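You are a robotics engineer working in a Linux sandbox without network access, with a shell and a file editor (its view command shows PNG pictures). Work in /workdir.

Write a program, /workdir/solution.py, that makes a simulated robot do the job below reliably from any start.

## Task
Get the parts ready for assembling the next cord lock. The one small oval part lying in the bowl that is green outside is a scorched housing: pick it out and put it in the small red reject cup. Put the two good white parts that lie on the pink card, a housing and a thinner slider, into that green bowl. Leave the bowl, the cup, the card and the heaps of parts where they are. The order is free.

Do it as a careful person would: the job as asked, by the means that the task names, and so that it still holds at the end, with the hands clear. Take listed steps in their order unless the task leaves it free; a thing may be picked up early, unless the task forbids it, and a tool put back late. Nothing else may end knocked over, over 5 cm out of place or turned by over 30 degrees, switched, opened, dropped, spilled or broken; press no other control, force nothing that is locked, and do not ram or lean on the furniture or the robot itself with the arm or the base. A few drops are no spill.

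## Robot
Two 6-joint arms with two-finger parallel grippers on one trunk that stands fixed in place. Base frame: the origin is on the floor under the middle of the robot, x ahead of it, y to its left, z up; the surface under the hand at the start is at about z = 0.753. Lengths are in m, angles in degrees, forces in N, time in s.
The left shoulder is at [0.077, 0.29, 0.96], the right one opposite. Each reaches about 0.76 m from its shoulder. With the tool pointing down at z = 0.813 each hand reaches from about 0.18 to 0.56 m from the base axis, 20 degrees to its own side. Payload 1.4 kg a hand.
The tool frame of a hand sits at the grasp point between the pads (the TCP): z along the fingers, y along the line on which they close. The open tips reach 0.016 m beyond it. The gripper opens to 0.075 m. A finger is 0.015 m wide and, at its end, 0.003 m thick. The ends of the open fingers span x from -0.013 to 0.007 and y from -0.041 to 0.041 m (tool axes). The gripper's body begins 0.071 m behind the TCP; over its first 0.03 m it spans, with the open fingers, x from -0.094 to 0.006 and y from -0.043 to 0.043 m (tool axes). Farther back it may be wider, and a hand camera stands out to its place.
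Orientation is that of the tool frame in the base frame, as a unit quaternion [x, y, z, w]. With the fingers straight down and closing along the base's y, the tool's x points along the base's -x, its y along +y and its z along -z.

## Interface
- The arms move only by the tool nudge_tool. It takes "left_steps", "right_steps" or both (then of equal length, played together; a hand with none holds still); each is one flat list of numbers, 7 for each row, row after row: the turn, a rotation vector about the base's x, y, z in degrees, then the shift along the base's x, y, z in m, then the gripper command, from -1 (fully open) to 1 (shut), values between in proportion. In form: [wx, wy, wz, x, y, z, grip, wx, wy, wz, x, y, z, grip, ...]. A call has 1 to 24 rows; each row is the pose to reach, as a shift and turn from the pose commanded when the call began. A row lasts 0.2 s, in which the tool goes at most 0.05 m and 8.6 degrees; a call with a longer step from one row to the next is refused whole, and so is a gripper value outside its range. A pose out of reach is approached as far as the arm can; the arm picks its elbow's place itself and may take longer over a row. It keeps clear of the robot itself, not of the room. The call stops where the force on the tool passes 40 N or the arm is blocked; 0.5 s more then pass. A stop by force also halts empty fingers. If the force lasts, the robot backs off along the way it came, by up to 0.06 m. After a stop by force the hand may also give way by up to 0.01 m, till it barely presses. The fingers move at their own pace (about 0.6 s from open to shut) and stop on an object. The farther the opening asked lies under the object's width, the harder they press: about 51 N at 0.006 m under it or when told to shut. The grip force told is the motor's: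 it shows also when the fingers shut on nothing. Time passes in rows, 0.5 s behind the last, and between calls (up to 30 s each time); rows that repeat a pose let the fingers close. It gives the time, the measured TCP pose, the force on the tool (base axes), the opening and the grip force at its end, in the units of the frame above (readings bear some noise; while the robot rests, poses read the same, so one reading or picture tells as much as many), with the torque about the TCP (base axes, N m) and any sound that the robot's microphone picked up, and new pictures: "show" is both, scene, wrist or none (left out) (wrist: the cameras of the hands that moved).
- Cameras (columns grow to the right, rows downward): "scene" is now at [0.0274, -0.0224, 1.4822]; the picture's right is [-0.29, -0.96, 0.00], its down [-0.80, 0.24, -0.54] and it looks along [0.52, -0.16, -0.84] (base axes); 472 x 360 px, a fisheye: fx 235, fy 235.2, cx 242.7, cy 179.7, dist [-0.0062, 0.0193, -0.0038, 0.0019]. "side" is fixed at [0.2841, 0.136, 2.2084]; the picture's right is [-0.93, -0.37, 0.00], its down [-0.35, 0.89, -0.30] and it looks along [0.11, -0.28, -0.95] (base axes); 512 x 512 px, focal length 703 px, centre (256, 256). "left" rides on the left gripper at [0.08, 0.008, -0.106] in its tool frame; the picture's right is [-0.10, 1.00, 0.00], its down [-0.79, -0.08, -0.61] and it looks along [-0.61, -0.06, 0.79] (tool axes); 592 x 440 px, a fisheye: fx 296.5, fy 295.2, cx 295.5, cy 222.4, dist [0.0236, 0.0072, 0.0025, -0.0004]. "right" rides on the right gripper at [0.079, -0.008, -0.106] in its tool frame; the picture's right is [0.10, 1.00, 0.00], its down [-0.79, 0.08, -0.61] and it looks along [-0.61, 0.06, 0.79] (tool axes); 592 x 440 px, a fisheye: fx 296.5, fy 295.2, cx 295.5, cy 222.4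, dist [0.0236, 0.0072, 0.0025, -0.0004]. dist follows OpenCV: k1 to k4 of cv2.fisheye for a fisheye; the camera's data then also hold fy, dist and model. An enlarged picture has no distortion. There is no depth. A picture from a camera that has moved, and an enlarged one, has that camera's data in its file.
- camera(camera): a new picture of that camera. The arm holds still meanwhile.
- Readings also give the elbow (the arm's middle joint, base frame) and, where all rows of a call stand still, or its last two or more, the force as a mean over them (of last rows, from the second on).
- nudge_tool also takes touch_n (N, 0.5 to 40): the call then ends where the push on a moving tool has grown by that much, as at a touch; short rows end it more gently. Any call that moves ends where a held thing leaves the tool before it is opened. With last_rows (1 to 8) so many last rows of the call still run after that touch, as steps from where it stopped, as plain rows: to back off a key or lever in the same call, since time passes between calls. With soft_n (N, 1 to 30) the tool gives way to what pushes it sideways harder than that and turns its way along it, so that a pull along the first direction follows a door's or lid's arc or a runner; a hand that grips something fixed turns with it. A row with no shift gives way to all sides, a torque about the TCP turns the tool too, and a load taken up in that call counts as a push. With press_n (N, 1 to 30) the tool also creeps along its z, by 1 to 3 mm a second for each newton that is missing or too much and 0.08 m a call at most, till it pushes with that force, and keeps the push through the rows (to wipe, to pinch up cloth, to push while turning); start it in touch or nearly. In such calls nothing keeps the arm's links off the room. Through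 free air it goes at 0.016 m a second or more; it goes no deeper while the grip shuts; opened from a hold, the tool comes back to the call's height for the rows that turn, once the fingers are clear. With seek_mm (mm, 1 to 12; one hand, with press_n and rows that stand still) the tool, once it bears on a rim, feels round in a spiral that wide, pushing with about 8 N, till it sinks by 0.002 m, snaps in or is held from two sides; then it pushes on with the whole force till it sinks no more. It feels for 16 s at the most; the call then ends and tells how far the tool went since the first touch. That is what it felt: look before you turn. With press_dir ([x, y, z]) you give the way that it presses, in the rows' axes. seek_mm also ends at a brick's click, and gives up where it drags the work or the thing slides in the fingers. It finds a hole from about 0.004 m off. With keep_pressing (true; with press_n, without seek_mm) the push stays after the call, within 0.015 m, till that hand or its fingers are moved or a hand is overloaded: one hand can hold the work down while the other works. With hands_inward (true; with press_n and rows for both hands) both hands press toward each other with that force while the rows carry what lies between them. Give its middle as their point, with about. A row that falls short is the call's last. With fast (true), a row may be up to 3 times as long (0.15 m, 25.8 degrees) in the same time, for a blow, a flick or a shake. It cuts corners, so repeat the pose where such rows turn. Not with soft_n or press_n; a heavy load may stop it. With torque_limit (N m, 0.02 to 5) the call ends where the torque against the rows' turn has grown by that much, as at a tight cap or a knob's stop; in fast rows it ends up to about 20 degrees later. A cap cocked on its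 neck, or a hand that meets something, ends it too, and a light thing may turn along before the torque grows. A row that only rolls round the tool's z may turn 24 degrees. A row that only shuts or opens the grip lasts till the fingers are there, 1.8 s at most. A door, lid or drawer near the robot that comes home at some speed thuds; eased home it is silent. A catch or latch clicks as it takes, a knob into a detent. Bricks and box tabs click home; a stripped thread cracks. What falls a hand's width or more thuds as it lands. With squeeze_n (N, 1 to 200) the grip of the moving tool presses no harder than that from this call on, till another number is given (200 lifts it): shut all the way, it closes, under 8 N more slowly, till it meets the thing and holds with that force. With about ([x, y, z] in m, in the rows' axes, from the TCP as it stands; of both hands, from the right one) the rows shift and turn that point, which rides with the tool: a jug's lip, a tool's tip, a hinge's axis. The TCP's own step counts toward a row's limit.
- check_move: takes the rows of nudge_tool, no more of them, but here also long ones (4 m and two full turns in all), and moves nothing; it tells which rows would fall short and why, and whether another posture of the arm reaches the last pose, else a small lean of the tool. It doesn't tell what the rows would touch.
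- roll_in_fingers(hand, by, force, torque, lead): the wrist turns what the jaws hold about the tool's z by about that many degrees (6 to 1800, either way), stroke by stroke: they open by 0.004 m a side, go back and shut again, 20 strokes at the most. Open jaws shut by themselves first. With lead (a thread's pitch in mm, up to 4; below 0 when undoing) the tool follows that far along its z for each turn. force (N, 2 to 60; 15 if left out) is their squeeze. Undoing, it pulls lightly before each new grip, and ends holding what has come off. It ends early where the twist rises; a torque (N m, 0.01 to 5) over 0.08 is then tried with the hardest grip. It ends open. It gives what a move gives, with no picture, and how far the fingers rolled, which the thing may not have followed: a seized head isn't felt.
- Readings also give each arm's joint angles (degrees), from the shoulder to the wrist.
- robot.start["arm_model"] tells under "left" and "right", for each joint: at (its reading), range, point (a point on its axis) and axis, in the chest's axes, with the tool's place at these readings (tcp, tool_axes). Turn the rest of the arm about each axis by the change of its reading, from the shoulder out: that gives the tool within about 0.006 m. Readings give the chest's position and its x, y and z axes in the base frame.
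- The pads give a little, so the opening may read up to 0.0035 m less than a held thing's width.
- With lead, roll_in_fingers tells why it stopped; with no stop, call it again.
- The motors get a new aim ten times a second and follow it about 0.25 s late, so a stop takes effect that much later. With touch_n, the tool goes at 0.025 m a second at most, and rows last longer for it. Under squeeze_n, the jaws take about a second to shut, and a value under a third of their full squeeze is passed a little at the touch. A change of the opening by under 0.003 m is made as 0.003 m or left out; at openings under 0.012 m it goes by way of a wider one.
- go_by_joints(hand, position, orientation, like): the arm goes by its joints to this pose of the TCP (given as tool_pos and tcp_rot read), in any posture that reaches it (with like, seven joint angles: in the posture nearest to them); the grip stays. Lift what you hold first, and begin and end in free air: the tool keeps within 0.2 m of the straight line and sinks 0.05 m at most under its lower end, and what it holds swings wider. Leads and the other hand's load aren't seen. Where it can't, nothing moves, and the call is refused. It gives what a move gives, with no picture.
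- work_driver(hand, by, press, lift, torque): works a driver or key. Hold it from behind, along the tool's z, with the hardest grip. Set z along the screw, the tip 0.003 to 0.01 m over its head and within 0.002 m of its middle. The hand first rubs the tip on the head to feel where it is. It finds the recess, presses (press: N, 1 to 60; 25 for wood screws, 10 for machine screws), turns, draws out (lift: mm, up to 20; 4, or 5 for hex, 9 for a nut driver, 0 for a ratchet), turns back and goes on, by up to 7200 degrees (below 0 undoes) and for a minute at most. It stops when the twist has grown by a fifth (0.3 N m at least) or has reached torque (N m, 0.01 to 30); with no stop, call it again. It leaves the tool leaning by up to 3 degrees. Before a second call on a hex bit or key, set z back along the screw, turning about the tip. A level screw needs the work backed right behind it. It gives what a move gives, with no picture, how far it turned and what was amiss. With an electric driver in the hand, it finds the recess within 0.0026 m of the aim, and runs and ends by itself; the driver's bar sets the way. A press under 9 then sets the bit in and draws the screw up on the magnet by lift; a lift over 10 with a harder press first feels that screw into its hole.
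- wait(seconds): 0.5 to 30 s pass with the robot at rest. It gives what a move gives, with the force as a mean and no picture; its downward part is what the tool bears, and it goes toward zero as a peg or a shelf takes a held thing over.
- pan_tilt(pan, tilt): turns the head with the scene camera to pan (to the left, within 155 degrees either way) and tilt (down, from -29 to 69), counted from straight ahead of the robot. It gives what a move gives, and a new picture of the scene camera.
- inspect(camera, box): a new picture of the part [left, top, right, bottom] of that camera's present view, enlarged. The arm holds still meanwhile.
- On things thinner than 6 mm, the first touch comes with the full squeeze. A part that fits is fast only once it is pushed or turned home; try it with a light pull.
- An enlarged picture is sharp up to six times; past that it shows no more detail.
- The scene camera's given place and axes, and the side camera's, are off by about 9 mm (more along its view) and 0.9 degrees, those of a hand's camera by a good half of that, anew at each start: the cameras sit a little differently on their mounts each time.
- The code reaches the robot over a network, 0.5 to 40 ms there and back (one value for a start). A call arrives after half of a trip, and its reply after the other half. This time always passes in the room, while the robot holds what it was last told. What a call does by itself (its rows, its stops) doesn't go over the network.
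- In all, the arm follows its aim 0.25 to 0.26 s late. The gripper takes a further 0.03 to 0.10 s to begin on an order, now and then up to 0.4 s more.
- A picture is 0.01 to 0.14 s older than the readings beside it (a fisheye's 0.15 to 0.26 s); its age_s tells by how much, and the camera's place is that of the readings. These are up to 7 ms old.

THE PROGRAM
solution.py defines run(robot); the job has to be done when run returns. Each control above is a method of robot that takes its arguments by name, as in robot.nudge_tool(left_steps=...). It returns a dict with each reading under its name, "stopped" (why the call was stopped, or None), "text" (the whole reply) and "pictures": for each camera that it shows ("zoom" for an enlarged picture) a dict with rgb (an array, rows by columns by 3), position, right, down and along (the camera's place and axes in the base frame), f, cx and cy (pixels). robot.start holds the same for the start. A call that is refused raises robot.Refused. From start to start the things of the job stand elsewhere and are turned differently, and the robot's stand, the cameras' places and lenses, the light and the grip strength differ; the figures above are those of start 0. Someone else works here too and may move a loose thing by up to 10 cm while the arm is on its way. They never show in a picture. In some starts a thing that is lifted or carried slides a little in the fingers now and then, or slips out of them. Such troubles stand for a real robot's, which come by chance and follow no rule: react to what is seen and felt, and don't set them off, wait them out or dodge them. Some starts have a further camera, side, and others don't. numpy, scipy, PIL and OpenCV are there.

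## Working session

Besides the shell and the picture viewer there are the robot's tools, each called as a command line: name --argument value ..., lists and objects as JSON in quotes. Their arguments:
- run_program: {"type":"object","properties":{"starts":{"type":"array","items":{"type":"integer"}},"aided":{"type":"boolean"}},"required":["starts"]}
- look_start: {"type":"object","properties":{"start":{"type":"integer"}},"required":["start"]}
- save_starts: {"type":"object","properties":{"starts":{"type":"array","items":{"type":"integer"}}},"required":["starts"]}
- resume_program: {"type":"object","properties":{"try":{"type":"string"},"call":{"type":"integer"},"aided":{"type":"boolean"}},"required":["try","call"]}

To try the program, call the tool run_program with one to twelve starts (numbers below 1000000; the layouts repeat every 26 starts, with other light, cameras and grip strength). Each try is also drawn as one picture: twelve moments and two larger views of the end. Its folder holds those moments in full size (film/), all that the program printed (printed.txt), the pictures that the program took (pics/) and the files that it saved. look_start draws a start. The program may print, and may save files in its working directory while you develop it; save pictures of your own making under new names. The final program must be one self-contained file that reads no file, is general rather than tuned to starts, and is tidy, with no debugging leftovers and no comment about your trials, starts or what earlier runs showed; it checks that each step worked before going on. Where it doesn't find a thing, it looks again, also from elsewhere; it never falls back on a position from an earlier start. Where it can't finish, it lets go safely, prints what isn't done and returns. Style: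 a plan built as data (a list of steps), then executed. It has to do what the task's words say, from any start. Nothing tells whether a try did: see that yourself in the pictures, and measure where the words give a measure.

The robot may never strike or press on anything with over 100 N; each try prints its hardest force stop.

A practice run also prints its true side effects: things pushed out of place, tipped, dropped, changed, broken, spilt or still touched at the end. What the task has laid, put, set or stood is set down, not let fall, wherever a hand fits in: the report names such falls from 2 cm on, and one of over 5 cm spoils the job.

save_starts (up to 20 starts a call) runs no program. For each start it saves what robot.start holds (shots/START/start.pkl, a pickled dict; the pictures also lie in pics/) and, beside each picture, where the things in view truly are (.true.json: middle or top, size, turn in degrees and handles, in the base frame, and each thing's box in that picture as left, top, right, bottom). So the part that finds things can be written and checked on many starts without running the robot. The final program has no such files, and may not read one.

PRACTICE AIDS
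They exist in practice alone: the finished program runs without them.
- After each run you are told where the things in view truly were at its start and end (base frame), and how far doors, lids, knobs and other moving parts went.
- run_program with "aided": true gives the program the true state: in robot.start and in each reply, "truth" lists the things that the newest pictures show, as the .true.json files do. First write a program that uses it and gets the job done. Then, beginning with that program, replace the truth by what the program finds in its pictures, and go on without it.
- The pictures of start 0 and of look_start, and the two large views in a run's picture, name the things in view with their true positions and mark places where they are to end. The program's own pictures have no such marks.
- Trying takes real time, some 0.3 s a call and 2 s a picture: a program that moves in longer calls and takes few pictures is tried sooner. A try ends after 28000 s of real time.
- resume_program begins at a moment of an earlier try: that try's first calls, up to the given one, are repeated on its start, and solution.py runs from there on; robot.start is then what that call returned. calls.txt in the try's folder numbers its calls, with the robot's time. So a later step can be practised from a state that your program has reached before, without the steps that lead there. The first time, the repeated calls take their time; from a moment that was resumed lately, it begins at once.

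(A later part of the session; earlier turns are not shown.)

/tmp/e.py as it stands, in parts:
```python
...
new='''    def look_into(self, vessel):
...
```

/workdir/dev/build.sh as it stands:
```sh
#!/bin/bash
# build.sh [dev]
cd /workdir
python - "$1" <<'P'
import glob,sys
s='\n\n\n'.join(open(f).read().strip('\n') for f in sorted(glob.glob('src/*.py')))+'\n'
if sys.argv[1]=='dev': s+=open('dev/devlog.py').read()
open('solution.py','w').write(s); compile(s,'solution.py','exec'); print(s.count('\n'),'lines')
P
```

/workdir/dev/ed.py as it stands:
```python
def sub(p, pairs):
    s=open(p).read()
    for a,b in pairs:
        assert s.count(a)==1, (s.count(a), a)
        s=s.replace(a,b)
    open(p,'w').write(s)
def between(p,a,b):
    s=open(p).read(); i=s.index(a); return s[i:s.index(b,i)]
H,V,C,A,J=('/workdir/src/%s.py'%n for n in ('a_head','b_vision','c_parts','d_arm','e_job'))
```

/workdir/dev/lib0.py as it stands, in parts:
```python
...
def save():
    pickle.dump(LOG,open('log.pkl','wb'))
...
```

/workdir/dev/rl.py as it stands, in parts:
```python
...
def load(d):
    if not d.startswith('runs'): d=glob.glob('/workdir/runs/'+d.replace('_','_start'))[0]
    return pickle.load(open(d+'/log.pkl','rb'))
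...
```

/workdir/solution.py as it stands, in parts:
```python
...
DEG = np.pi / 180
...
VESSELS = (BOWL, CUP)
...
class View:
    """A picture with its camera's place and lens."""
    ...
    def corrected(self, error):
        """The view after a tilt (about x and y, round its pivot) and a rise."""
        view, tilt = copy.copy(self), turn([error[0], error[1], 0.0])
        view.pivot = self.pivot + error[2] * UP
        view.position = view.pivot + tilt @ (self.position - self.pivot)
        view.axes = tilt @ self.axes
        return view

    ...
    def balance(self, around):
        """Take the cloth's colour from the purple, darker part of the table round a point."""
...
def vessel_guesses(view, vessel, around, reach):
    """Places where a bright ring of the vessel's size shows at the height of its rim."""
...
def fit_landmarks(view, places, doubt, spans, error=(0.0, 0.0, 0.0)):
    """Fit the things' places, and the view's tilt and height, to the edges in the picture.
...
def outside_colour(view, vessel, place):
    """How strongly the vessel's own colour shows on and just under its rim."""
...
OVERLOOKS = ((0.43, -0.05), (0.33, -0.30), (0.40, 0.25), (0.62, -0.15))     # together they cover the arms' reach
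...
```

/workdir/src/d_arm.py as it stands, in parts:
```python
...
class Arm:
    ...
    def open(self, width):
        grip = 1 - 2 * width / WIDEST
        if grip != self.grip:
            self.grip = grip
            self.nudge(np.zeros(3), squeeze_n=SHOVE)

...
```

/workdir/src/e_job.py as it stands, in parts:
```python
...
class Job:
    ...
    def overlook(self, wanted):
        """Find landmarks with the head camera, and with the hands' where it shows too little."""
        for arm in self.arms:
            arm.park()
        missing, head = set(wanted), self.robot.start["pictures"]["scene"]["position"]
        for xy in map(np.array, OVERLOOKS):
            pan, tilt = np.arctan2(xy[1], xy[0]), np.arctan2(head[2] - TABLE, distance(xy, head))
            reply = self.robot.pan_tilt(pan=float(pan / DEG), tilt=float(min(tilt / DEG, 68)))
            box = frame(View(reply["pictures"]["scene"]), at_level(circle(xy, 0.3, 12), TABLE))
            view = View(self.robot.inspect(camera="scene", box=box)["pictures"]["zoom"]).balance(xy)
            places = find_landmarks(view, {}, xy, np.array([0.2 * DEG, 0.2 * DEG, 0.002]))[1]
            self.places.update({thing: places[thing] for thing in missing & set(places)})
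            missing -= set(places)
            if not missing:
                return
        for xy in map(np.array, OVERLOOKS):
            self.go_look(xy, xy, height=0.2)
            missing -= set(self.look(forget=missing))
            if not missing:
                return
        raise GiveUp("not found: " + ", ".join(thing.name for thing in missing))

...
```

run_program --starts '[226,227,228,229,230,231,232,233,234,235]'

```text
start 226: the program ran to its end; ended at 191 s after 173 calls; force stops 0; side effects: none; picture: runs/047_start226/film.png
truly, at the start (base frame, m): scorched cord lock housing middle [0.43, 0.05, 0.761], turned 90.0 degrees; reject cup middle [0.304, -0.1, 0.768], turned -115.0 degrees; cord lock housing middle [0.53, -0.06, 0.754], turned 90.0 degrees; weighing bowl middle [0.43, 0.05, 0.775], turned 90.0 degrees; cord lock slider middle [0.531, -0.1, 0.753], turned 90.0 degrees; cord lock housing middle [0.77, -0.613, 0.768], turned 10.0 degrees; cord lock housing middle [0.745, -0.606, 0.766], turned -152.0 degrees; cord lock housing middle [0.77, -0.577, 0.763], turned 168.0 degrees; cord lock housing middle [0.759, -0.588, 0.769], turned 123.0 degrees; cord lock housing middle [0.783, -0.588, 0.767], turned 174.0 degrees; cord lock housing middle [0.742, -0.579, 0.765], turned 139.0 degrees; cord lock housing middle [0.712, -0.606, 0.759], turned -32.0 degrees; cord lock housing middle [0.764, -0.565, 0.77], turned 23.0 degrees; cord lock housing middle [0.752, -0.536, 0.757], turned -139.0 degrees; cord lock housing middle [0.742, -0.557, 0.76], turned 6.0 degrees; cord lock housing middle [0.725, -0.614, 0.768], turned 114.0 degrees
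truly, at the end (base frame, m): scorched cord lock housing middle [0.313, -0.12, 0.761], turned 142.0 degrees; reject cup middle [0.302, -0.102, 0.768], turned -116.0 degrees; cord lock housing middle [0.441, 0.051, 0.761], turned -138.0 degrees; weighing bowl middle [0.43, 0.05, 0.775], turned 90.0 degrees; cord lock slider middle [0.422, 0.051, 0.76], turned 84.0 degrees; cord lock housing middle [0.77, -0.613, 0.768], turned 10.0 degrees; cord lock housing middle [0.745, -0.606, 0.766], turned -152.0 degrees; cord lock housing middle [0.77, -0.577, 0.763], turned 168.0 degrees; cord lock housing middle [0.759, -0.588, 0.769], turned 123.0 degrees; cord lock housing middle [0.783, -0.588, 0.767], turned 174.0 degrees; cord lock housing middle [0.742, -0.579, 0.765], turned 139.0 degrees; cord lock housing middle [0.712, -0.606, 0.759], turned -32.0 degrees; cord lock housing middle [0.731, -0.626, 0.766], turned -59.0 degrees; cord lock housing middle [0.764, -0.565, 0.77], turned 23.0 degrees; cord lock housing middle [0.752, -0.536, 0.757], turned -139.0 degrees; cord lock housing middle [0.742, -0.557, 0.76], turned 6.0 degrees
Done.

start 227: the program ran to its end; ended at 37 s after 21 calls; force stops 0; side effects: none; picture: runs/047_start227/film.png
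truly, at the start (base frame, m): scorched cord lock housing middle [0.339, -0.269, 0.761], turned 45.0 degrees; reject cup middle [0.202, -0.214, 0.768], turned -8.0 degrees; cord lock housing middle [0.332, -0.417, 0.754], turned 45.0 degrees; weighing bowl middle [0.339, -0.269, 0.775], turned 45.0 degrees; cord lock slider middle [0.305, -0.446, 0.753], turned 45.0 degrees; cord lock housing middle [0.111, -0.978, 0.768], turned -35.0 degrees; cord lock housing middle [0.098, -0.955, 0.766], turned 163.0 degrees; cord lock housing middle [0.136, -0.953, 0.763], turned 123.0 degrees; cord lock housing middle [0.12, -0.953, 0.769], turned 78.0 degrees; cord lock housing middle [0.138, -0.97, 0.767], turned 129.0 degrees; cord lock housing middle [0.115, -0.934, 0.765], turned 94.0 degrees; cord lock housing middle [0.074, -0.932, 0.759], turned -77.0 degrees; cord lock housing middle [0.074, -0.96, 0.766], turned -104.0 degrees; cord lock housing middle [0.14, -0.94, 0.77], turned -22.0 degrees; cord lock housing middle [0.13, -0.918, 0.76], turned -39.0 degrees; cord lock housing middle [0.078, -0.947, 0.768], turned 69.0 degrees
truly, at the end (base frame, m): scorched cord lock housing middle [0.339, -0.269, 0.761], turned 45.0 degrees; reject cup middle [0.202, -0.214, 0.768], turned -8.0 degrees; cord lock housing middle [0.332, -0.417, 0.754], turned 45.0 degrees; weighing bowl middle [0.339, -0.269, 0.775], turned 45.0 degrees; cord lock slider middle [0.305, -0.446, 0.753], turned 45.0 degrees; cord lock housing middle [0.113, -0.92, 0.753], turned 100.0 degrees; cord lock housing middle [0.111, -0.978, 0.768], turned -35.0 degrees; cord lock housing middle [0.098, -0.955, 0.766], turned 163.0 degrees; cord lock housing middle [0.136, -0.953, 0.763], turned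 123.0 degrees; cord lock housing middle [0.12, -0.953, 0.769], turned 78.0 degrees; cord lock housing middle [0.138, -0.97, 0.767], turned 129.0 degrees; cord lock housing middle [0.115, -0.934, 0.765], turned 94.0 degrees; cord lock housing middle [0.074, -0.932, 0.759], turned -77.0 degrees; cord lock housing middle [0.074, -0.96, 0.766], turned -104.0 degrees; cord lock housing middle [0.14, -0.94, 0.77], turned -22.0 degrees; cord lock housing middle [0.153, -0.911, 0.757], turned 176.0 degrees
Not done: find the bowl, the cup and the card (not found: green bowl); put the scorched housing in the red cup (the bowl, the cup and the card aren't all found); put the good housing in the green bowl (the bowl, the cup and the card aren't all found); put the slider in the green bowl (the bowl, the cup and the card aren't all found); see that the good housing is still in the bowl (the bowl, the cup and the card aren't all found)

start 228: the program ran to its end; ended at 260 s after 218 calls; force stops 0; side effects: none; picture: runs/047_start228/film.png
truly, at the start (base frame, m): scorched cord lock housing middle [0.48, 0.05, 0.761], turned 90.0 degrees; reject cup middle [0.399, -0.175, 0.768], turned 156.0 degrees; cord lock housing middle [0.58, -0.06, 0.754], turned 90.0 degrees; weighing bowl middle [0.48, 0.05, 0.775], turned 90.0 degrees; cord lock slider middle [0.581, -0.1, 0.753], turned 90.0 degrees; cord lock housing middle [0.82, -0.613, 0.768], turned 10.0 degrees; cord lock housing middle [0.795, -0.606, 0.766], turned -152.0 degrees; cord lock housing middle [0.82, -0.577, 0.763], turned 168.0 degrees; cord lock housing middle [0.809, -0.588, 0.769], turned 123.0 degrees; cord lock housing middle [0.833, -0.588, 0.767], turned 174.0 degrees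; cord lock housing middle [0.792, -0.579, 0.765], turned 139.0 degrees; cord lock housing middle [0.762, -0.606, 0.759], turned -32.0 degrees; cord lock housing middle [0.781, -0.626, 0.766], turned -59.0 degrees; cord lock housing middle [0.814, -0.565, 0.77], turned 23.0 degrees; cord lock housing middle [0.802, -0.536, 0.757], turned -139.0 degrees; cord lock housing middle [0.792, -0.557, 0.76], turned 6.0 degrees
truly, at the end (base frame, m): scorched cord lock housing middle [0.393, -0.177, 0.763], turned 109.0 degrees; reject cup middle [0.399, -0.174, 0.768], turned 156.0 degrees; cord lock housing middle [0.487, 0.051, 0.761], turned 109.0 degrees; weighing bowl middle [0.48, 0.051, 0.775], turned 91.0 degrees; cord lock slider middle [0.469, 0.05, 0.76], turned 102.0 degrees; cord lock housing middle [0.82, -0.613, 0.768], turned 10.0 degrees; cord lock housing middle [0.795, -0.606, 0.766], turned -152.0 degrees; cord lock housing middle [0.82, -0.577, 0.763], turned 168.0 degrees; cord lock housing middle [0.809, -0.588, 0.769], turned 123.0 degrees; cord lock housing middle [0.833, -0.588, 0.767], turned 174.0 degrees; cord lock housing middle [0.792, -0.579, 0.765], turned 139.0 degrees; cord lock housing middle [0.762, -0.606, 0.759], turned -32.0 degrees; cord lock housing middle [0.781, -0.626, 0.766], turned -59.0 degrees; cord lock housing middle [0.814, -0.565, 0.77], turned 23.0 degrees; cord lock housing middle [0.802, -0.536, 0.757], turned -139.0 degrees; cord lock housing middle [0.792, -0.557, 0.76], turned 6.0 degrees
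Done.

start 229: the program ran to its end; ended at 248 s after 233 calls; force stops 0; side effects: none; picture: runs/047_start229/film.png
truly, at the start (base frame, m): scorched cord lock housing middle [0.43, 0.1, 0.761], turned 90.0 degrees; reject cup middle [0.384, -0.036, 0.768], turned 163.0 degrees; cord lock housing middle [0.53, -0.01, 0.754], turned 90.0 degrees; weighing bowl middle [0.43, 0.1, 0.775], turned 90.0 degrees; cord lock slider middle [0.531, -0.05, 0.753], turned 90.0 degrees; cord lock housing middle [0.77, -0.563, 0.768], turned 10.0 degrees; cord lock housing middle [0.744, -0.556, 0.766], turned -152.0 degrees; cord lock housing middle [0.77, -0.527, 0.763], turned 168.0 degrees; cord lock housing middle [0.774, -0.558, 0.76], turned -83.0 degrees; cord lock housing middle [0.759, -0.539, 0.769], turned 123.0 degrees; cord lock housing middle [0.783, -0.538, 0.767], turned 174.0 degrees; cord lock housing middle [0.742, -0.529, 0.765], turned 139.0 degrees; cord lock housing middle [0.712, -0.557, 0.759], turned -32.0 degrees; cord lock housing middle [0.764, -0.515, 0.77], turned 23.0 degrees; cord lock housing middle [0.752, -0.486, 0.757], turned -139.0 degrees; cord lock housing middle [0.741, -0.507, 0.76], turned 6.0 degrees
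truly, at the end (base frame, m): scorched cord lock housing middle [0.37, -0.041, 0.761], turned -135.0 degrees; reject cup middle [0.384, -0.036, 0.768], turned 163.0 degrees; cord lock housing middle [0.439, 0.094, 0.761], turned 83.0 degrees; weighing bowl middle [0.43, 0.1, 0.775], turned 90.0 degrees; cord lock slider middle [0.42, 0.096, 0.76], turned 99.0 degrees; cord lock housing middle [0.77, -0.563, 0.768], turned 10.0 degrees; cord lock housing middle [0.744, -0.556, 0.766], turned -152.0 degrees; cord lock housing middle [0.77, -0.527, 0.763], turned 168.0 degrees; cord lock housing middle [0.774, -0.558, 0.76], turned -83.0 degrees; cord lock housing middle [0.759, -0.539, 0.769], turned 123.0 degrees; cord lock housing middle [0.783, -0.538, 0.767], turned 174.0 degrees; cord lock housing middle [0.742, -0.529, 0.765], turned 139.0 degrees; cord lock housing middle [0.712, -0.557, 0.759], turned -32.0 degrees; cord lock housing middle [0.764, -0.515, 0.77], turned 23.0 degrees; cord lock housing middle [0.741, -0.507, 0.76], turned 6.0 degrees; cord lock housing middle [0.724, -0.564, 0.768], turned 114.0 degrees
Done.

start 230: the program ran to its end; ended at 209 s after 193 calls; force stops 0; side effects: none; picture: runs/047_start230/film.png
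truly, at the start (base frame, m): scorched cord lock housing middle [0.38, 0.1, 0.761], turned 90.0 degrees; reject cup middle [0.395, -0.189, 0.768], turned 9.0 degrees; cord lock housing middle [0.48, -0.01, 0.754], turned 90.0 degrees; weighing bowl middle [0.38, 0.1, 0.775], turned 90.0 degrees; cord lock slider middle [0.481, -0.05, 0.753], turned 90.0 degrees; cord lock housing middle [0.681, -0.521, 0.753], turned 145.0 degrees; cord lock housing middle [0.72, -0.563, 0.768], turned 10.0 degrees; cord lock housing middle [0.695, -0.556, 0.766], turned -152.0 degrees; cord lock housing middle [0.687, -0.545, 0.76], turned -102.0 degrees; cord lock housing middle [0.72, -0.527, 0.763], turned 168.0 degrees; cord lock housing middle [0.709, -0.538, 0.769], turned 123.0 degrees; cord lock housing middle [0.733, -0.538, 0.767], turned 174.0 degrees; cord lock housing middle [0.692, -0.529, 0.765], turned 139.0 degrees; cord lock housing middle [0.662, -0.556, 0.759], turned -32.0 degrees; cord lock housing middle [0.681, -0.576, 0.766], turned -59.0 degrees; cord lock housing middle [0.714, -0.515, 0.77], turned 23.0 degrees
truly, at the end (base frame, m): scorched cord lock housing middle [0.384, -0.18, 0.761], turned -50.0 degrees; reject cup middle [0.394, -0.189, 0.768], turned 9.0 degrees; cord lock housing middle [0.39, 0.105, 0.761], turned 77.0 degrees; weighing bowl middle [0.38, 0.1, 0.775], turned 90.0 degrees; cord lock slider middle [0.374, 0.098, 0.763], turned 101.0 degrees; cord lock housing middle [0.681, -0.521, 0.753], turned 145.0 degrees; cord lock housing middle [0.72, -0.563, 0.768], turned 10.0 degrees; cord lock housing middle [0.695, -0.556, 0.766], turned -152.0 degrees; cord lock housing middle [0.687, -0.545, 0.76], turned -102.0 degrees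; cord lock housing middle [0.72, -0.527, 0.763], turned 168.0 degrees; cord lock housing middle [0.709, -0.538, 0.769], turned 123.0 degrees; cord lock housing middle [0.733, -0.538, 0.767], turned 174.0 degrees; cord lock housing middle [0.692, -0.529, 0.765], turned 139.0 degrees; cord lock housing middle [0.662, -0.556, 0.759], turned -32.0 degrees; cord lock housing middle [0.681, -0.576, 0.766], turned -59.0 degrees; cord lock housing middle [0.714, -0.515, 0.77], turned 23.0 degrees
Done.

start 231: the program ran to its end; ended at 209 s after 203 calls; force stops 0; side effects: none; picture: runs/047_start231/film.png
truly, at the start (base frame, m): scorched cord lock housing middle [0.43, 0.05, 0.761], turned 90.0 degrees; reject cup middle [0.289, -0.164, 0.768], turned 17.0 degrees; cord lock housing middle [0.53, -0.06, 0.754], turned 90.0 degrees; weighing bowl middle [0.43, 0.05, 0.775], turned 90.0 degrees; cord lock slider middle [0.531, -0.1, 0.753], turned 90.0 degrees; cord lock housing middle [0.77, -0.613, 0.768], turned 10.0 degrees; cord lock housing middle [0.744, -0.606, 0.766], turned -152.0 degrees; cord lock housing middle [0.77, -0.577, 0.763], turned 168.0 degrees; cord lock housing middle [0.774, -0.608, 0.76], turned -83.0 degrees; cord lock housing middle [0.759, -0.589, 0.769], turned 123.0 degrees; cord lock housing middle [0.783, -0.588, 0.767], turned 174.0 degrees; cord lock housing middle [0.742, -0.579, 0.765], turned 139.0 degrees; cord lock housing middle [0.712, -0.607, 0.759], turned -32.0 degrees; cord lock housing middle [0.731, -0.627, 0.766], turned -59.0 degrees; cord lock housing middle [0.764, -0.565, 0.77], turned 23.0 degrees; cord lock housing middle [0.752, -0.536, 0.757], turned -139.0 degrees
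truly, at the end (base frame, m): scorched cord lock housing middle [0.273, -0.159, 0.761], turned -50.0 degrees; reject cup middle [0.289, -0.164, 0.768], turned 17.0 degrees; cord lock housing middle [0.432, 0.048, 0.761], turned 81.0 degrees; weighing bowl middle [0.43, 0.049, 0.775], turned 90.0 degrees; cord lock slider middle [0.412, 0.049, 0.76], turned 87.0 degrees; cord lock housing middle [0.77, -0.613, 0.768], turned 10.0 degrees; cord lock housing middle [0.744, -0.606, 0.766], turned -152.0 degrees; cord lock housing middle [0.77, -0.577, 0.763], turned 168.0 degrees; cord lock housing middle [0.774, -0.608, 0.76], turned -83.0 degrees; cord lock housing middle [0.759, -0.589, 0.769], turned 123.0 degrees; cord lock housing middle [0.783, -0.588, 0.767], turned 174.0 degrees; cord lock housing middle [0.742, -0.579, 0.765], turned 139.0 degrees; cord lock housing middle [0.712, -0.607, 0.759], turned -32.0 degrees; cord lock housing middle [0.764, -0.565, 0.77], turned 23.0 degrees; cord lock housing middle [0.752, -0.536, 0.757], turned -139.0 degrees; cord lock housing middle [0.741, -0.557, 0.76], turned 6.0 degrees
Done.

start 232: the program ran to its end; ended at 187 s after 194 calls; force stops 0; side effects: none; picture: runs/047_start232/film.png
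truly, at the start (base frame, m): scorched cord lock housing middle [0.43, 0.05, 0.761], turned 90.0 degrees; reject cup middle [0.377, -0.082, 0.768], turned 22.0 degrees; cord lock housing middle [0.53, -0.06, 0.754], turned 90.0 degrees; weighing bowl middle [0.43, 0.05, 0.775], turned 90.0 degrees; cord lock slider middle [0.531, -0.1, 0.753], turned 90.0 degrees; cord lock housing middle [0.77, -0.613, 0.768], turned 10.0 degrees; cord lock housing middle [0.745, -0.606, 0.766], turned -152.0 degrees; cord lock housing middle [0.759, -0.588, 0.769], turned 123.0 degrees; cord lock housing middle [0.783, -0.588, 0.767], turned 174.0 degrees; cord lock housing middle [0.742, -0.579, 0.765], turned 139.0 degrees; cord lock housing middle [0.712, -0.606, 0.759], turned -32.0 degrees; cord lock housing middle [0.731, -0.626, 0.766], turned -59.0 degrees; cord lock housing middle [0.764, -0.565, 0.77], turned 23.0 degrees; cord lock housing middle [0.752, -0.536, 0.757], turned -139.0 degrees; cord lock housing middle [0.742, -0.557, 0.76], turned 6.0 degrees; cord lock housing middle [0.725, -0.614, 0.768], turned 114.0 degrees
truly, at the end (base frame, m): scorched cord lock housing middle [0.363, -0.076, 0.761], turned -40.0 degrees; reject cup middle [0.377, -0.082, 0.768], turned 22.0 degrees; cord lock housing middle [0.428, 0.06, 0.761], turned -151.0 degrees; weighing bowl middle [0.43, 0.05, 0.775], turned 90.0 degrees; cord lock slider middle [0.427, 0.037, 0.76], turned -171.0 degrees; cord lock housing middle [0.77, -0.613, 0.768], turned 10.0 degrees; cord lock housing middle [0.745, -0.606, 0.766], turned -152.0 degrees; cord lock housing middle [0.759, -0.588, 0.769], turned 123.0 degrees; cord lock housing middle [0.783, -0.588, 0.767], turned 174.0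 degrees; cord lock housing middle [0.742, -0.579, 0.765], turned 139.0 degrees; cord lock housing middle [0.712, -0.606, 0.759], turned -32.0 degrees; cord lock housing middle [0.764, -0.565, 0.77], turned 23.0 degrees; cord lock housing middle [0.752, -0.536, 0.757], turned -139.0 degrees; cord lock housing middle [0.742, -0.557, 0.76], turned 6.0 degrees; cord lock housing middle [0.725, -0.614, 0.768], turned 114.0 degrees; cord lock housing middle [0.759, -0.532, 0.763], turned -93.0 degrees
Done.

start 233: the program ran to its end; ended at 228 s after 214 calls; force stops 0; side effects: none; picture: runs/047_start233/film.png
truly, at the start (base frame, m): scorched cord lock housing middle [0.48, 0.05, 0.761], turned 90.0 degrees; reject cup middle [0.385, -0.108, 0.768], turned -142.0 degrees; cord lock housing middle [0.58, -0.06, 0.754], turned 90.0 degrees; weighing bowl middle [0.48, 0.05, 0.775], turned 90.0 degrees; cord lock slider middle [0.581, -0.1, 0.753], turned 90.0 degrees; cord lock housing middle [0.82, -0.613, 0.768], turned 10.0 degrees; cord lock housing middle [0.795, -0.606, 0.766], turned -152.0 degrees; cord lock housing middle [0.82, -0.577, 0.763], turned 168.0 degrees; cord lock housing middle [0.809, -0.588, 0.769], turned 123.0 degrees; cord lock housing middle [0.833, -0.588, 0.767], turned 174.0 degrees; cord lock housing middle [0.792, -0.579, 0.765], turned 139.0 degrees; cord lock housing middle [0.762, -0.606, 0.759], turned -32.0 degrees; cord lock housing middle [0.781, -0.626, 0.766], turned -59.0 degrees; cord lock housing middle [0.814, -0.565, 0.77], turned 23.0 degrees; cord lock housing middle [0.802, -0.536, 0.757], turned -139.0 degrees; cord lock housing middle [0.792, -0.557, 0.76], turned 6.0 degrees
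truly, at the end (base frame, m): scorched cord lock housing middle [0.406, -0.108, 0.761], turned 168.0 degrees; reject cup middle [0.386, -0.11, 0.768], turned -143.0 degrees; cord lock housing middle [0.494, 0.054, 0.761], turned 113.0 degrees; weighing bowl middle [0.48, 0.05, 0.775], turned 90.0 degrees; cord lock slider middle [0.472, 0.046, 0.76], turned 115.0 degrees; cord lock housing middle [0.82, -0.613, 0.768], turned 10.0 degrees; cord lock housing middle [0.795, -0.606, 0.766], turned -152.0 degrees; cord lock housing middle [0.82, -0.577, 0.763], turned 168.0 degrees; cord lock housing middle [0.809, -0.588, 0.769], turned 123.0 degrees; cord lock housing middle [0.833, -0.588, 0.767], turned 174.0 degrees; cord lock housing middle [0.792, -0.579, 0.765], turned 139.0 degrees; cord lock housing middle [0.762, -0.606, 0.759], turned -32.0 degrees; cord lock housing middle [0.781, -0.626, 0.766], turned -59.0 degrees; cord lock housing middle [0.814, -0.565, 0.77], turned 23.0 degrees; cord lock housing middle [0.802, -0.536, 0.757], turned -139.0 degrees; cord lock housing middle [0.792, -0.557, 0.76], turned 6.0 degrees
Looking again: the left hand meets the ground at a wrong height.
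Done.

start 234: the program ran to its end; ended at 350 s after 300 calls; force stops 0; side effects: none; picture: runs/047_start234/film.png
truly, at the start (base frame, m): scorched cord lock housing middle [0.43, 0.05, 0.761], turned 90.0 degrees; reject cup middle [0.309, -0.125, 0.768], turned 66.0 degrees; cord lock housing middle [0.53, -0.06, 0.754], turned 90.0 degrees; weighing bowl middle [0.43, 0.05, 0.775], turned 90.0 degrees; cord lock slider middle [0.531, -0.1, 0.753], turned 90.0 degrees; cord lock housing middle [0.77, -0.613, 0.768], turned 10.0 degrees; cord lock housing middle [0.744, -0.606, 0.766], turned -152.0 degrees; cord lock housing middle [0.77, -0.577, 0.763], turned 168.0 degrees; cord lock housing middle [0.759, -0.589, 0.769], turned 123.0 degrees; cord lock housing middle [0.783, -0.588, 0.767], turned 174.0 degrees; cord lock housing middle [0.742, -0.579, 0.765], turned 139.0 degrees; cord lock housing middle [0.712, -0.607, 0.759], turned -32.0 degrees; cord lock housing middle [0.731, -0.627, 0.766], turned -59.0 degrees; cord lock housing middle [0.764, -0.565, 0.77], turned 23.0 degrees; cord lock housing middle [0.752, -0.536, 0.757], turned -139.0 degrees; cord lock housing middle [0.741, -0.557, 0.76], turned 6.0 degrees
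truly, at the end (base frame, m): scorched cord lock housing middle [0.296, -0.125, 0.761], turned 0.0 degrees; reject cup middle [0.309, -0.125, 0.768], turned 66.0 degrees; cord lock housing middle [0.43, 0.048, 0.761], turned 87.0 degrees; weighing bowl middle [0.43, 0.05, 0.775], turned 90.0 degrees; cord lock slider middle [0.411, 0.051, 0.76], turned 93.0 degrees; cord lock housing middle [0.77, -0.613, 0.768], turned 10.0 degrees; cord lock housing middle [0.744, -0.606, 0.766], turned -152.0 degrees; cord lock housing middle [0.77, -0.577, 0.763], turned 168.0 degrees; cord lock housing middle [0.759, -0.589, 0.769], turned 123.0 degrees; cord lock housing middle [0.783, -0.588, 0.767], turned 174.0 degrees; cord lock housing middle [0.742, -0.579, 0.765], turned 139.0 degrees; cord lock housing middle [0.712, -0.607, 0.759], turned -32.0 degrees; cord lock housing middle [0.764, -0.565, 0.77], turned 23.0 degrees; cord lock housing middle [0.752, -0.536, 0.757], turned -139.0 degrees; cord lock housing middle [0.741, -0.557, 0.76], turned 6.0 degrees; cord lock housing middle [0.724, -0.614, 0.768], turned 114.0 degrees
Done.

start 235: the program ran to its end; ended at 400 s after 353 calls; force stops 0; side effects: slider in work was dropped, not set down; cord lock slider was let fall 8 cm into its place; picture: runs/047_start235/film.png
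truly, at the start (base frame, m): scorched cord lock housing middle [0.43, 0.1, 0.761], turned 90.0 degrees; reject cup middle [0.397, -0.163, 0.768], turned -167.0 degrees; cord lock housing middle [0.53, -0.01, 0.754], turned 90.0 degrees; weighing bowl middle [0.43, 0.1, 0.775], turned 90.0 degrees; cord lock slider middle [0.531, -0.05, 0.753], turned 90.0 degrees; cord lock housing middle [0.77, -0.563, 0.768], turned 10.0 degrees; cord lock housing middle [0.744, -0.556, 0.766], turned -152.0 degrees; cord lock housing middle [0.77, -0.527, 0.763], turned 168.0 degrees; cord lock housing middle [0.759, -0.539, 0.769], turned 123.0 degrees; cord lock housing middle [0.783, -0.538, 0.767], turned 174.0 degrees; cord lock housing middle [0.742, -0.529, 0.765], turned 139.0 degrees; cord lock housing middle [0.712, -0.557, 0.759], turned -32.0 degrees; cord lock housing middle [0.731, -0.577, 0.766], turned -59.0 degrees; cord lock housing middle [0.764, -0.515, 0.77], turned 23.0 degrees; cord lock housing middle [0.752, -0.486, 0.757], turned -139.0 degrees; cord lock housing middle [0.741, -0.507, 0.76], turned 6.0 degrees
truly, at the end (base frame, m): scorched cord lock housing middle [0.391, -0.179, 0.761], turned 83.0 degrees; reject cup middle [0.397, -0.163, 0.768], turned -167.0 degrees; cord lock housing middle [0.435, 0.093, 0.761], turned 86.0 degrees; weighing bowl middle [0.43, 0.1, 0.775], turned 90.0 degrees; cord lock slider middle [0.468, -0.032, 0.752], turned -95.0 degrees; cord lock housing middle [0.77, -0.563, 0.768], turned 10.0 degrees; cord lock housing middle [0.744, -0.556, 0.766], turned -152.0 degrees; cord lock housing middle [0.77, -0.527, 0.763], turned 168.0 degrees; cord lock housing middle [0.759, -0.539, 0.769], turned 123.0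 degrees; cord lock housing middle [0.742, -0.529, 0.765], turned 139.0 degrees; cord lock housing middle [0.712, -0.557, 0.759], turned -32.0 degrees; cord lock housing middle [0.731, -0.577, 0.766], turned -59.0 degrees; cord lock housing middle [0.764, -0.515, 0.77], turned 23.0 degrees; cord lock housing middle [0.752, -0.486, 0.757], turned -139.0 degrees; cord lock housing middle [0.741, -0.507, 0.76], turned 6.0 degrees; cord lock housing middle [0.724, -0.564, 0.768], turned 114.0 degrees
Looking again: the fingers don't have the slider by its sides.
Looking again: the left arm stopped: stopped in row 3 (left hand): the held thing left the tool; the commanded pose is now the measured one.
Not done: put the slider in the green bowl (the slider lies on the bare cloth, too flat to be pinched safely); set the slider down (it slipped from the fingers)
```

```bash
cd /workdir && ls runs/047_start227/pics | grep png | tr '\n' ' '; python - <<'P'
from PIL import Image,ImageDraw
import glob
fs=[f for f in sorted(glob.glob('runs/047_start227/pics/*.png')) if '000_' not in f and 'scene' not in f]
M=Image.new('RGB',(1280,560))
for i,f in enumerate(fs[:8]):
    im=Image.open(f).convert('RGB'); im.thumbnail((320,320)); ImageDraw.Draw(im).text((3,3),f.split('/')[-1],fill=(255,255,0)); M.paste(im,(320*(i%4),320*(i//4)))
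M.save('dev/m1.png')
P
```

```text
000_left.png 000_right.png 000_scene.png 000_side.png 004_scene.png 005_zoom.png 006_scene.png 007_zoom.png 008_scene.png 009_zoom.png 010_scene.png 011_zoom.png 013_right.png 016_right.png 020_left.png 024_right.png 
```

View /workdir/dev/m1.png

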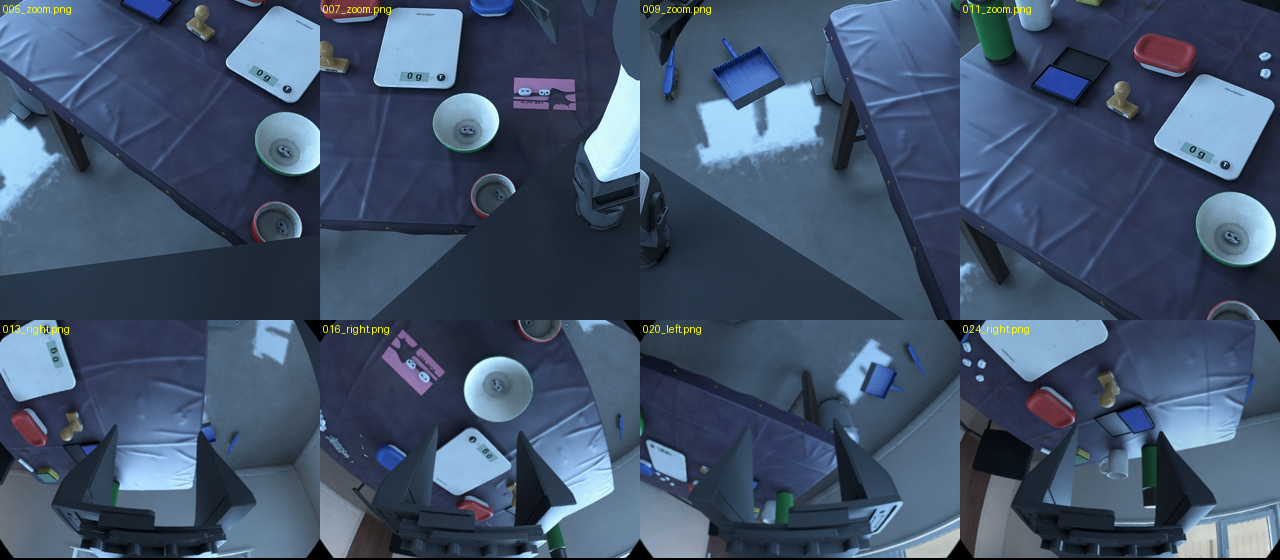

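```bash
cd /workdir && cat > dev/t_227.py <<'P'
import sys,json; sys.path.insert(0,'/workdir')
import numpy as np
from PIL import Image
import solution as S
from solution import *
np.set_printoptions(precision=3,suppress=True)
def pic(f):
    d=json.load(open(f+'.json')); d['rgb']=np.array(Image.open(f+'.png').convert('RGB')); return d
if __name__=='__main__':
  for run,n,xy in [('047_start227','005',0),('047_start227','007',1),('047_start227','011',3),('044_start123','005',0),('044_start123','007',1)]:
    xy=np.array(OVERLOOKS[xy]); v=View(pic(f'/workdir/runs/{run}/pics/{n}_zoom')).balance(xy)
    doubt=np.array([0.2*DEG,0.2*DEG,0.002])
    print(run,n,'cloth',v.cloth, v.position)
    for thing in VESSELS:
      for g in vessel_guesses(v,thing,xy,0.32)[:2]:
        e,p,sh=fit_landmarks(v,{thing:g},doubt,(0.012,0.007,0.004,0.002))
        print('  ',thing.name,g[:2],p[thing][:2],'err',e/doubt,'share',np.array(sh[thing]),'col %.2f'%outside_colour(v.corrected(e),thing,p[thing]))
P
python dev/t_227.py
```

```text
047_start227 005 cloth [-0.189  0.406  4.104] [ 0.029 -0.009  1.481]
   green bowl [ 0.355 -0.275] [ 0.352 -0.27 ] err [ 0.422  0.799 -0.772] share [0.443 0.823] col 0.78
   green bowl [0.401 0.187] [0.404 0.198] err [ 0.058 -0.059  0.052] share [0.215 0.835] col 0.24
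   red cup [ 0.212 -0.218] [ 0.214 -0.217] err [ 0.226  0.115 -0.316] share [0.388 1.   ] col 0.64
   red cup [ 0.484 -0.306] [ 0.489 -0.308] err [-0.018 -0.018  0.028] share [0.265 1.   ] col -0.05
047_start227 007 cloth [-0.184  0.401  3.998] [ 0.009 -0.05   1.48 ]
   green bowl [ 0.355 -0.277] [ 0.349 -0.272] err [ 0.59   0.984 -1.2  ] share [0.481 1.   ] col 0.78
   green bowl [ 0.121 -0.433] [ 0.113 -0.441] err [-0.021 -0.025  0.024] share [0.203 0.684] col 0.26
   red cup [ 0.212 -0.22 ] [ 0.213 -0.218] err [ 0.156  0.102 -0.235] share [0.49 1.  ] col 0.50
   red cup [ 0.324 -0.42 ] [ 0.323 -0.421] err [ 0.071  0.064 -0.04 ] share [0.306 1.   ] col 0.41
047_start227 011 cloth [-0.185  0.415  4.081] [ 0.039 -0.021  1.495]
   green bowl [ 0.351 -0.275] [ 0.344 -0.271] err [ 0.959  0.951 -1.294] share [0.456 1.   ] col 0.82
   green bowl [ 0.749 -0.063] [ 0.764 -0.068] err [ 0.105  0.317 -0.175] share [0.203 1.   ] col 0.19
   red cup [ 0.738 -0.064] [ 0.747 -0.061] err [-0.018 -0.027  0.014] share [0.306 1.   ] col -0.09
   red cup [ 0.812 -0.086] [ 0.805 -0.086] err [-0.02  -0.031  0.013] share [0.204 1.   ] col -0.09
044_start123 005 cloth [-0.18   0.417  4.116] [ 0.023 -0.008  1.476]
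   green bowl [ 0.329 -0.261] [ 0.331 -0.263] err [-0.213 -0.386  0.365] share [0.81 0.81] col 0.77
   green bowl [0.379 0.187] [0.381 0.199] err [ 0.025 -0.079  0.045] share [0.165 0.772] col 0.24
   red cup [ 0.194 -0.208] [ 0.193 -0.208] err [ 0.061 -0.012 -0.063] share [0.673 1.   ] col 0.74
   red cup [ 0.696 -0.06 ] [ 0.706 -0.053] err [-0.029 -0.083  0.042] share [0.327 1.   ] col -0.10
044_start123 007 cloth [-0.173  0.413  4.012] [ 0.006 -0.048  1.476]
   green bowl [ 0.333 -0.257] [ 0.335 -0.259] err [-0.157 -0.283  0.316] share [1. 1.] col 0.75
   green bowl [ 0.109 -0.409] [ 0.098 -0.414] err [-0.015 -0.007  0.034] share [0.203 0.709] col 0.25
   red cup [ 0.198 -0.202] [ 0.197 -0.203] err [ 0.065  0.024 -0.122] share [0.694 1.   ] col 0.52
   red cup [ 0.302 -0.396] [ 0.304 -0.396] err [-0.078 -0.062  0.082] share [0.347 1.   ] col 0.40
```

```bash
cd /workdir && sed -i "s/        for t in d:/        for t in [t for t in d if 'middle' in t and not t['name'].startswith('goal')]:/; s/Pool(4)/Pool(2)/" dev/t_head2.py && time python dev/t_head2.py 2>&1 | tail -18
```

```text
  File "/workdir/dev/t_head2.py", line 14, in truth
    out[CARD]=out[BOWL]+(spin((0.1,-0.155),-45*DEG) if s%26==19 else (0.1,-0.155))
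              ~~~^^^^^^
KeyError: Vessel(name='green bowl', radius=0.0614, height=0.05, floor=0.008, wall=((0.028, 0.006), (0.046, 0.022), (0.061, 0.048)), hue=(-0.7, -0.7), berth=0.0135)
"""

The above exception was the direct cause of the following exception:

Traceback (most recent call last):
  File "/workdir/dev/t_head2.py", line 35, in <module>
    with Pool(2) as P: R=dict(zip(items,P.map(job,list(items))))
                                        ~~~~~^^^^^^^^^^^^^^^^^
KeyError: Vessel(name='green bowl', radius=0.0614, height=0.05, floor=0.008, wall=((0.028, 0.006), (0.046, 0.022), (0.061, 0.048)), hue=(-0.7, -0.7), berth=0.0135)
real	0m0.727s
user	0m0.664s
sys	0m0.077s
```

```bash
cd /workdir && python -c "
import json; d=json.load(open('shots/0/pics/000_scene.true.json')); print(str(d)[:330])"
```

```text
{'time_s': 0.0, 'things': [{'name': 'scorched cord lock housing', 'centre': [0.43, 0.05, 0.761], 'size': [0.026, 0.017, 0.006], 'yaw': 90.0, 'tilt': 0, 'foot_top_z': [0.758, 0.764]}, {'name': 'reject cup', 'centre': [0.309, -0.125, 0.768], 'size': [0.08, 0.078, 0.036], 'yaw': 66.0, 'tilt': 0, 'foot_top_z': [0.75, 0.786], 'box': 
```

```bash
cd /workdir && sed -i "s/'middle'/'centre'/g" dev/t_head2.py && time python dev/t_head2.py 2>&1 | tail -18
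```

```text
doubt (0.2, 0.002) n 65 z err [-0.008 -0.005 -0.001  0.004  0.005]
   green bowl missed [227] false [] dist [0.01  0.021 0.037] share [0.987 1.    1.    1.   ]
   red cup missed [227] false [] dist [0.011 0.02  0.035] share [0.653 0.673 0.898 0.939]
   pink card missed [227] false [] dist [0.013 0.023 0.043] share [0.83  0.922 0.93  0.94 ]
doubt (0.2, 0.015) n 65 z err [-0.026 -0.015 -0.003  0.011  0.016]
   green bowl missed [] false [] dist [0.01  0.02  0.036] share [0.987 1.    1.    1.   ]
   red cup missed [] false [] dist [0.011 0.02  0.034] share [0.633 0.673 0.898 0.939]
   pink card missed [] false [] dist [0.013 0.022 0.043] share [0.84 0.92 0.93 0.94]
doubt (0.9, 0.015) n 65 z err [-0.02  -0.012 -0.001  0.01   0.017]
   green bowl missed [] false [] dist [0.009 0.019 0.029] share [0.987 1.    1.    1.   ]
   red cup missed [] false [] dist [0.01  0.018 0.026] share [0.653 0.673 0.898 0.939]
   pink card missed [] false [] dist [0.012 0.023 0.034] share [0.84 0.93 0.93 0.94]
doubt (0.3, 0.03) n 65 z err [-0.026 -0.014 -0.002  0.011  0.017]
   green bowl missed [] false [] dist [0.009 0.02  0.035] share [0.987 1.    1.    1.   ]
   red cup missed [] false [] dist [0.01  0.019 0.033] share [0.633 0.673 0.898 0.939]
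   pink card missed [] false [] dist [0.013 0.022 0.042] share [0.84 0.92 0.93 0.94]
real	1m21.823s
user	2m22.539s
sys	0m4.257s
```

```bash
cd /workdir && cat > dev/mt.py <<'P'
import sys,glob
from PIL import Image,ImageDraw
d=glob.glob(f'/workdir/runs/{sys.argv[1].replace("_","_start")}')[0]; a,b=int(sys.argv[2]),int(sys.argv[3]); W=int(sys.argv[4]) if len(sys.argv)>4 else 160
fs=[f for f in sorted(glob.glob(d+'/pics/*_zoom.png')) if a<=int(f.split('/')[-1][:3])<=b]
n=1280//W
M=Image.new('RGB',(W*n,W*((len(fs)+n-1)//n)))
for i,f in enumerate(fs):
    im=Image.open(f).convert('RGB').resize((W,W),Image.LANCZOS); ImageDraw.Draw(im).text((3,3),f.split('/')[-1][:3],fill=(255,255,0)); M.paste(im,(W*(i%n),W*(i//n)))
M.save('/workdir/dev/m1.png'); print(len(fs))
P
python dev/mt.py 047_235 150 999 160; grep -n wait runs/047_start235/calls.txt
```

```text
28
259:259 295.6 s wait
330:330 371.7 s wait
```

View /workdir/dev/m1.png

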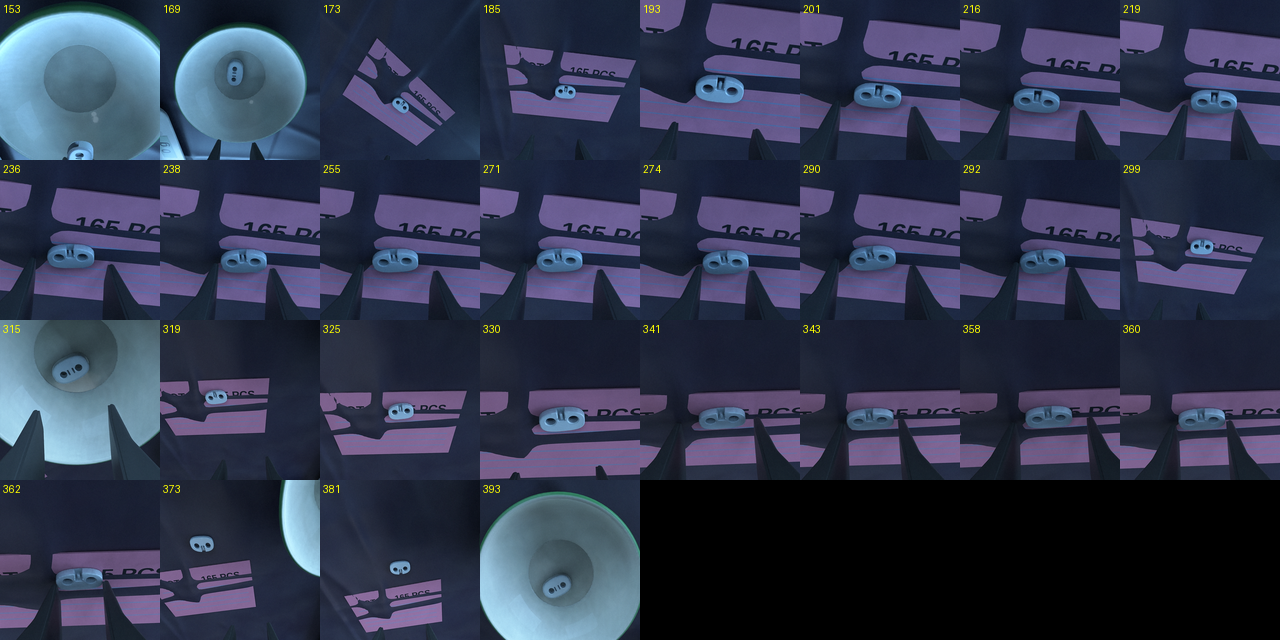

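```bash
cd /workdir && cat > /tmp/e.py <<'E'
import sys; sys.path.insert(0,'/workdir/dev')
from ed import *
sub(J,[('np.array([0.2 * DEG, 0.2 * DEG, 0.002])','np.array([0.9 * DEG, 0.9 * DEG, 0.015])')])
E
python /tmp/e.py && dev/build.sh dev
cat > dev/land.py <<'P'
# landings of each pinch: (part ahead of heel, aside) at open / pre-closed / shut
import sys,re,glob
def pinches(f):
    out=[];cur=None;g=None
    for l in open(f):
        if 'GRASP' in l: g=re.search(r'GRASP (\w+) yaw (\S+) lean (\S+) op (\S+)',l).groups(); cur=None
        elif 'RELEASE' in l: g=None; cur=None
        elif 'TOUCH' in l and g:
            if cur is None: cur=dict(g=g,L=[],part='?',end='?'); out.append(cur)
            cur['L'].append([])
        elif ' track ' in l and cur:
            m=re.search(r'heel \[\s*(\S+)\s+(\S+?)\s*\]',l); cur['L'][-1].append((float(m[1]),float(m[2])))
            if 'LOST' not in l: cur['part']=l.split('track ')[1][:4]
        elif cur and ('PINCH' in l or '!!' in l): cur['end']='ok' if 'PINCH' in l else l.split('!!')[1][:50].strip(); cur=None
    return out
if __name__=='__main__':
  for a in sys.argv[1:]:
    for f in sorted(glob.glob(f'/workdir/runs/{a.replace("_","_start")}*/notes.txt')):
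        for p in pinches(f):
            print(f.split('/')[3].replace('start',''),p['part'],p['g'][0][0],'y%s L%s o%s'%p['g'][1:],' | '.join(' '.join('%.1f'%a for a,b in L)+(' (%.0f)'%L[0][1] if L else '') for L in p['L']),p['end'])
P
```

```text
1603 lines
```

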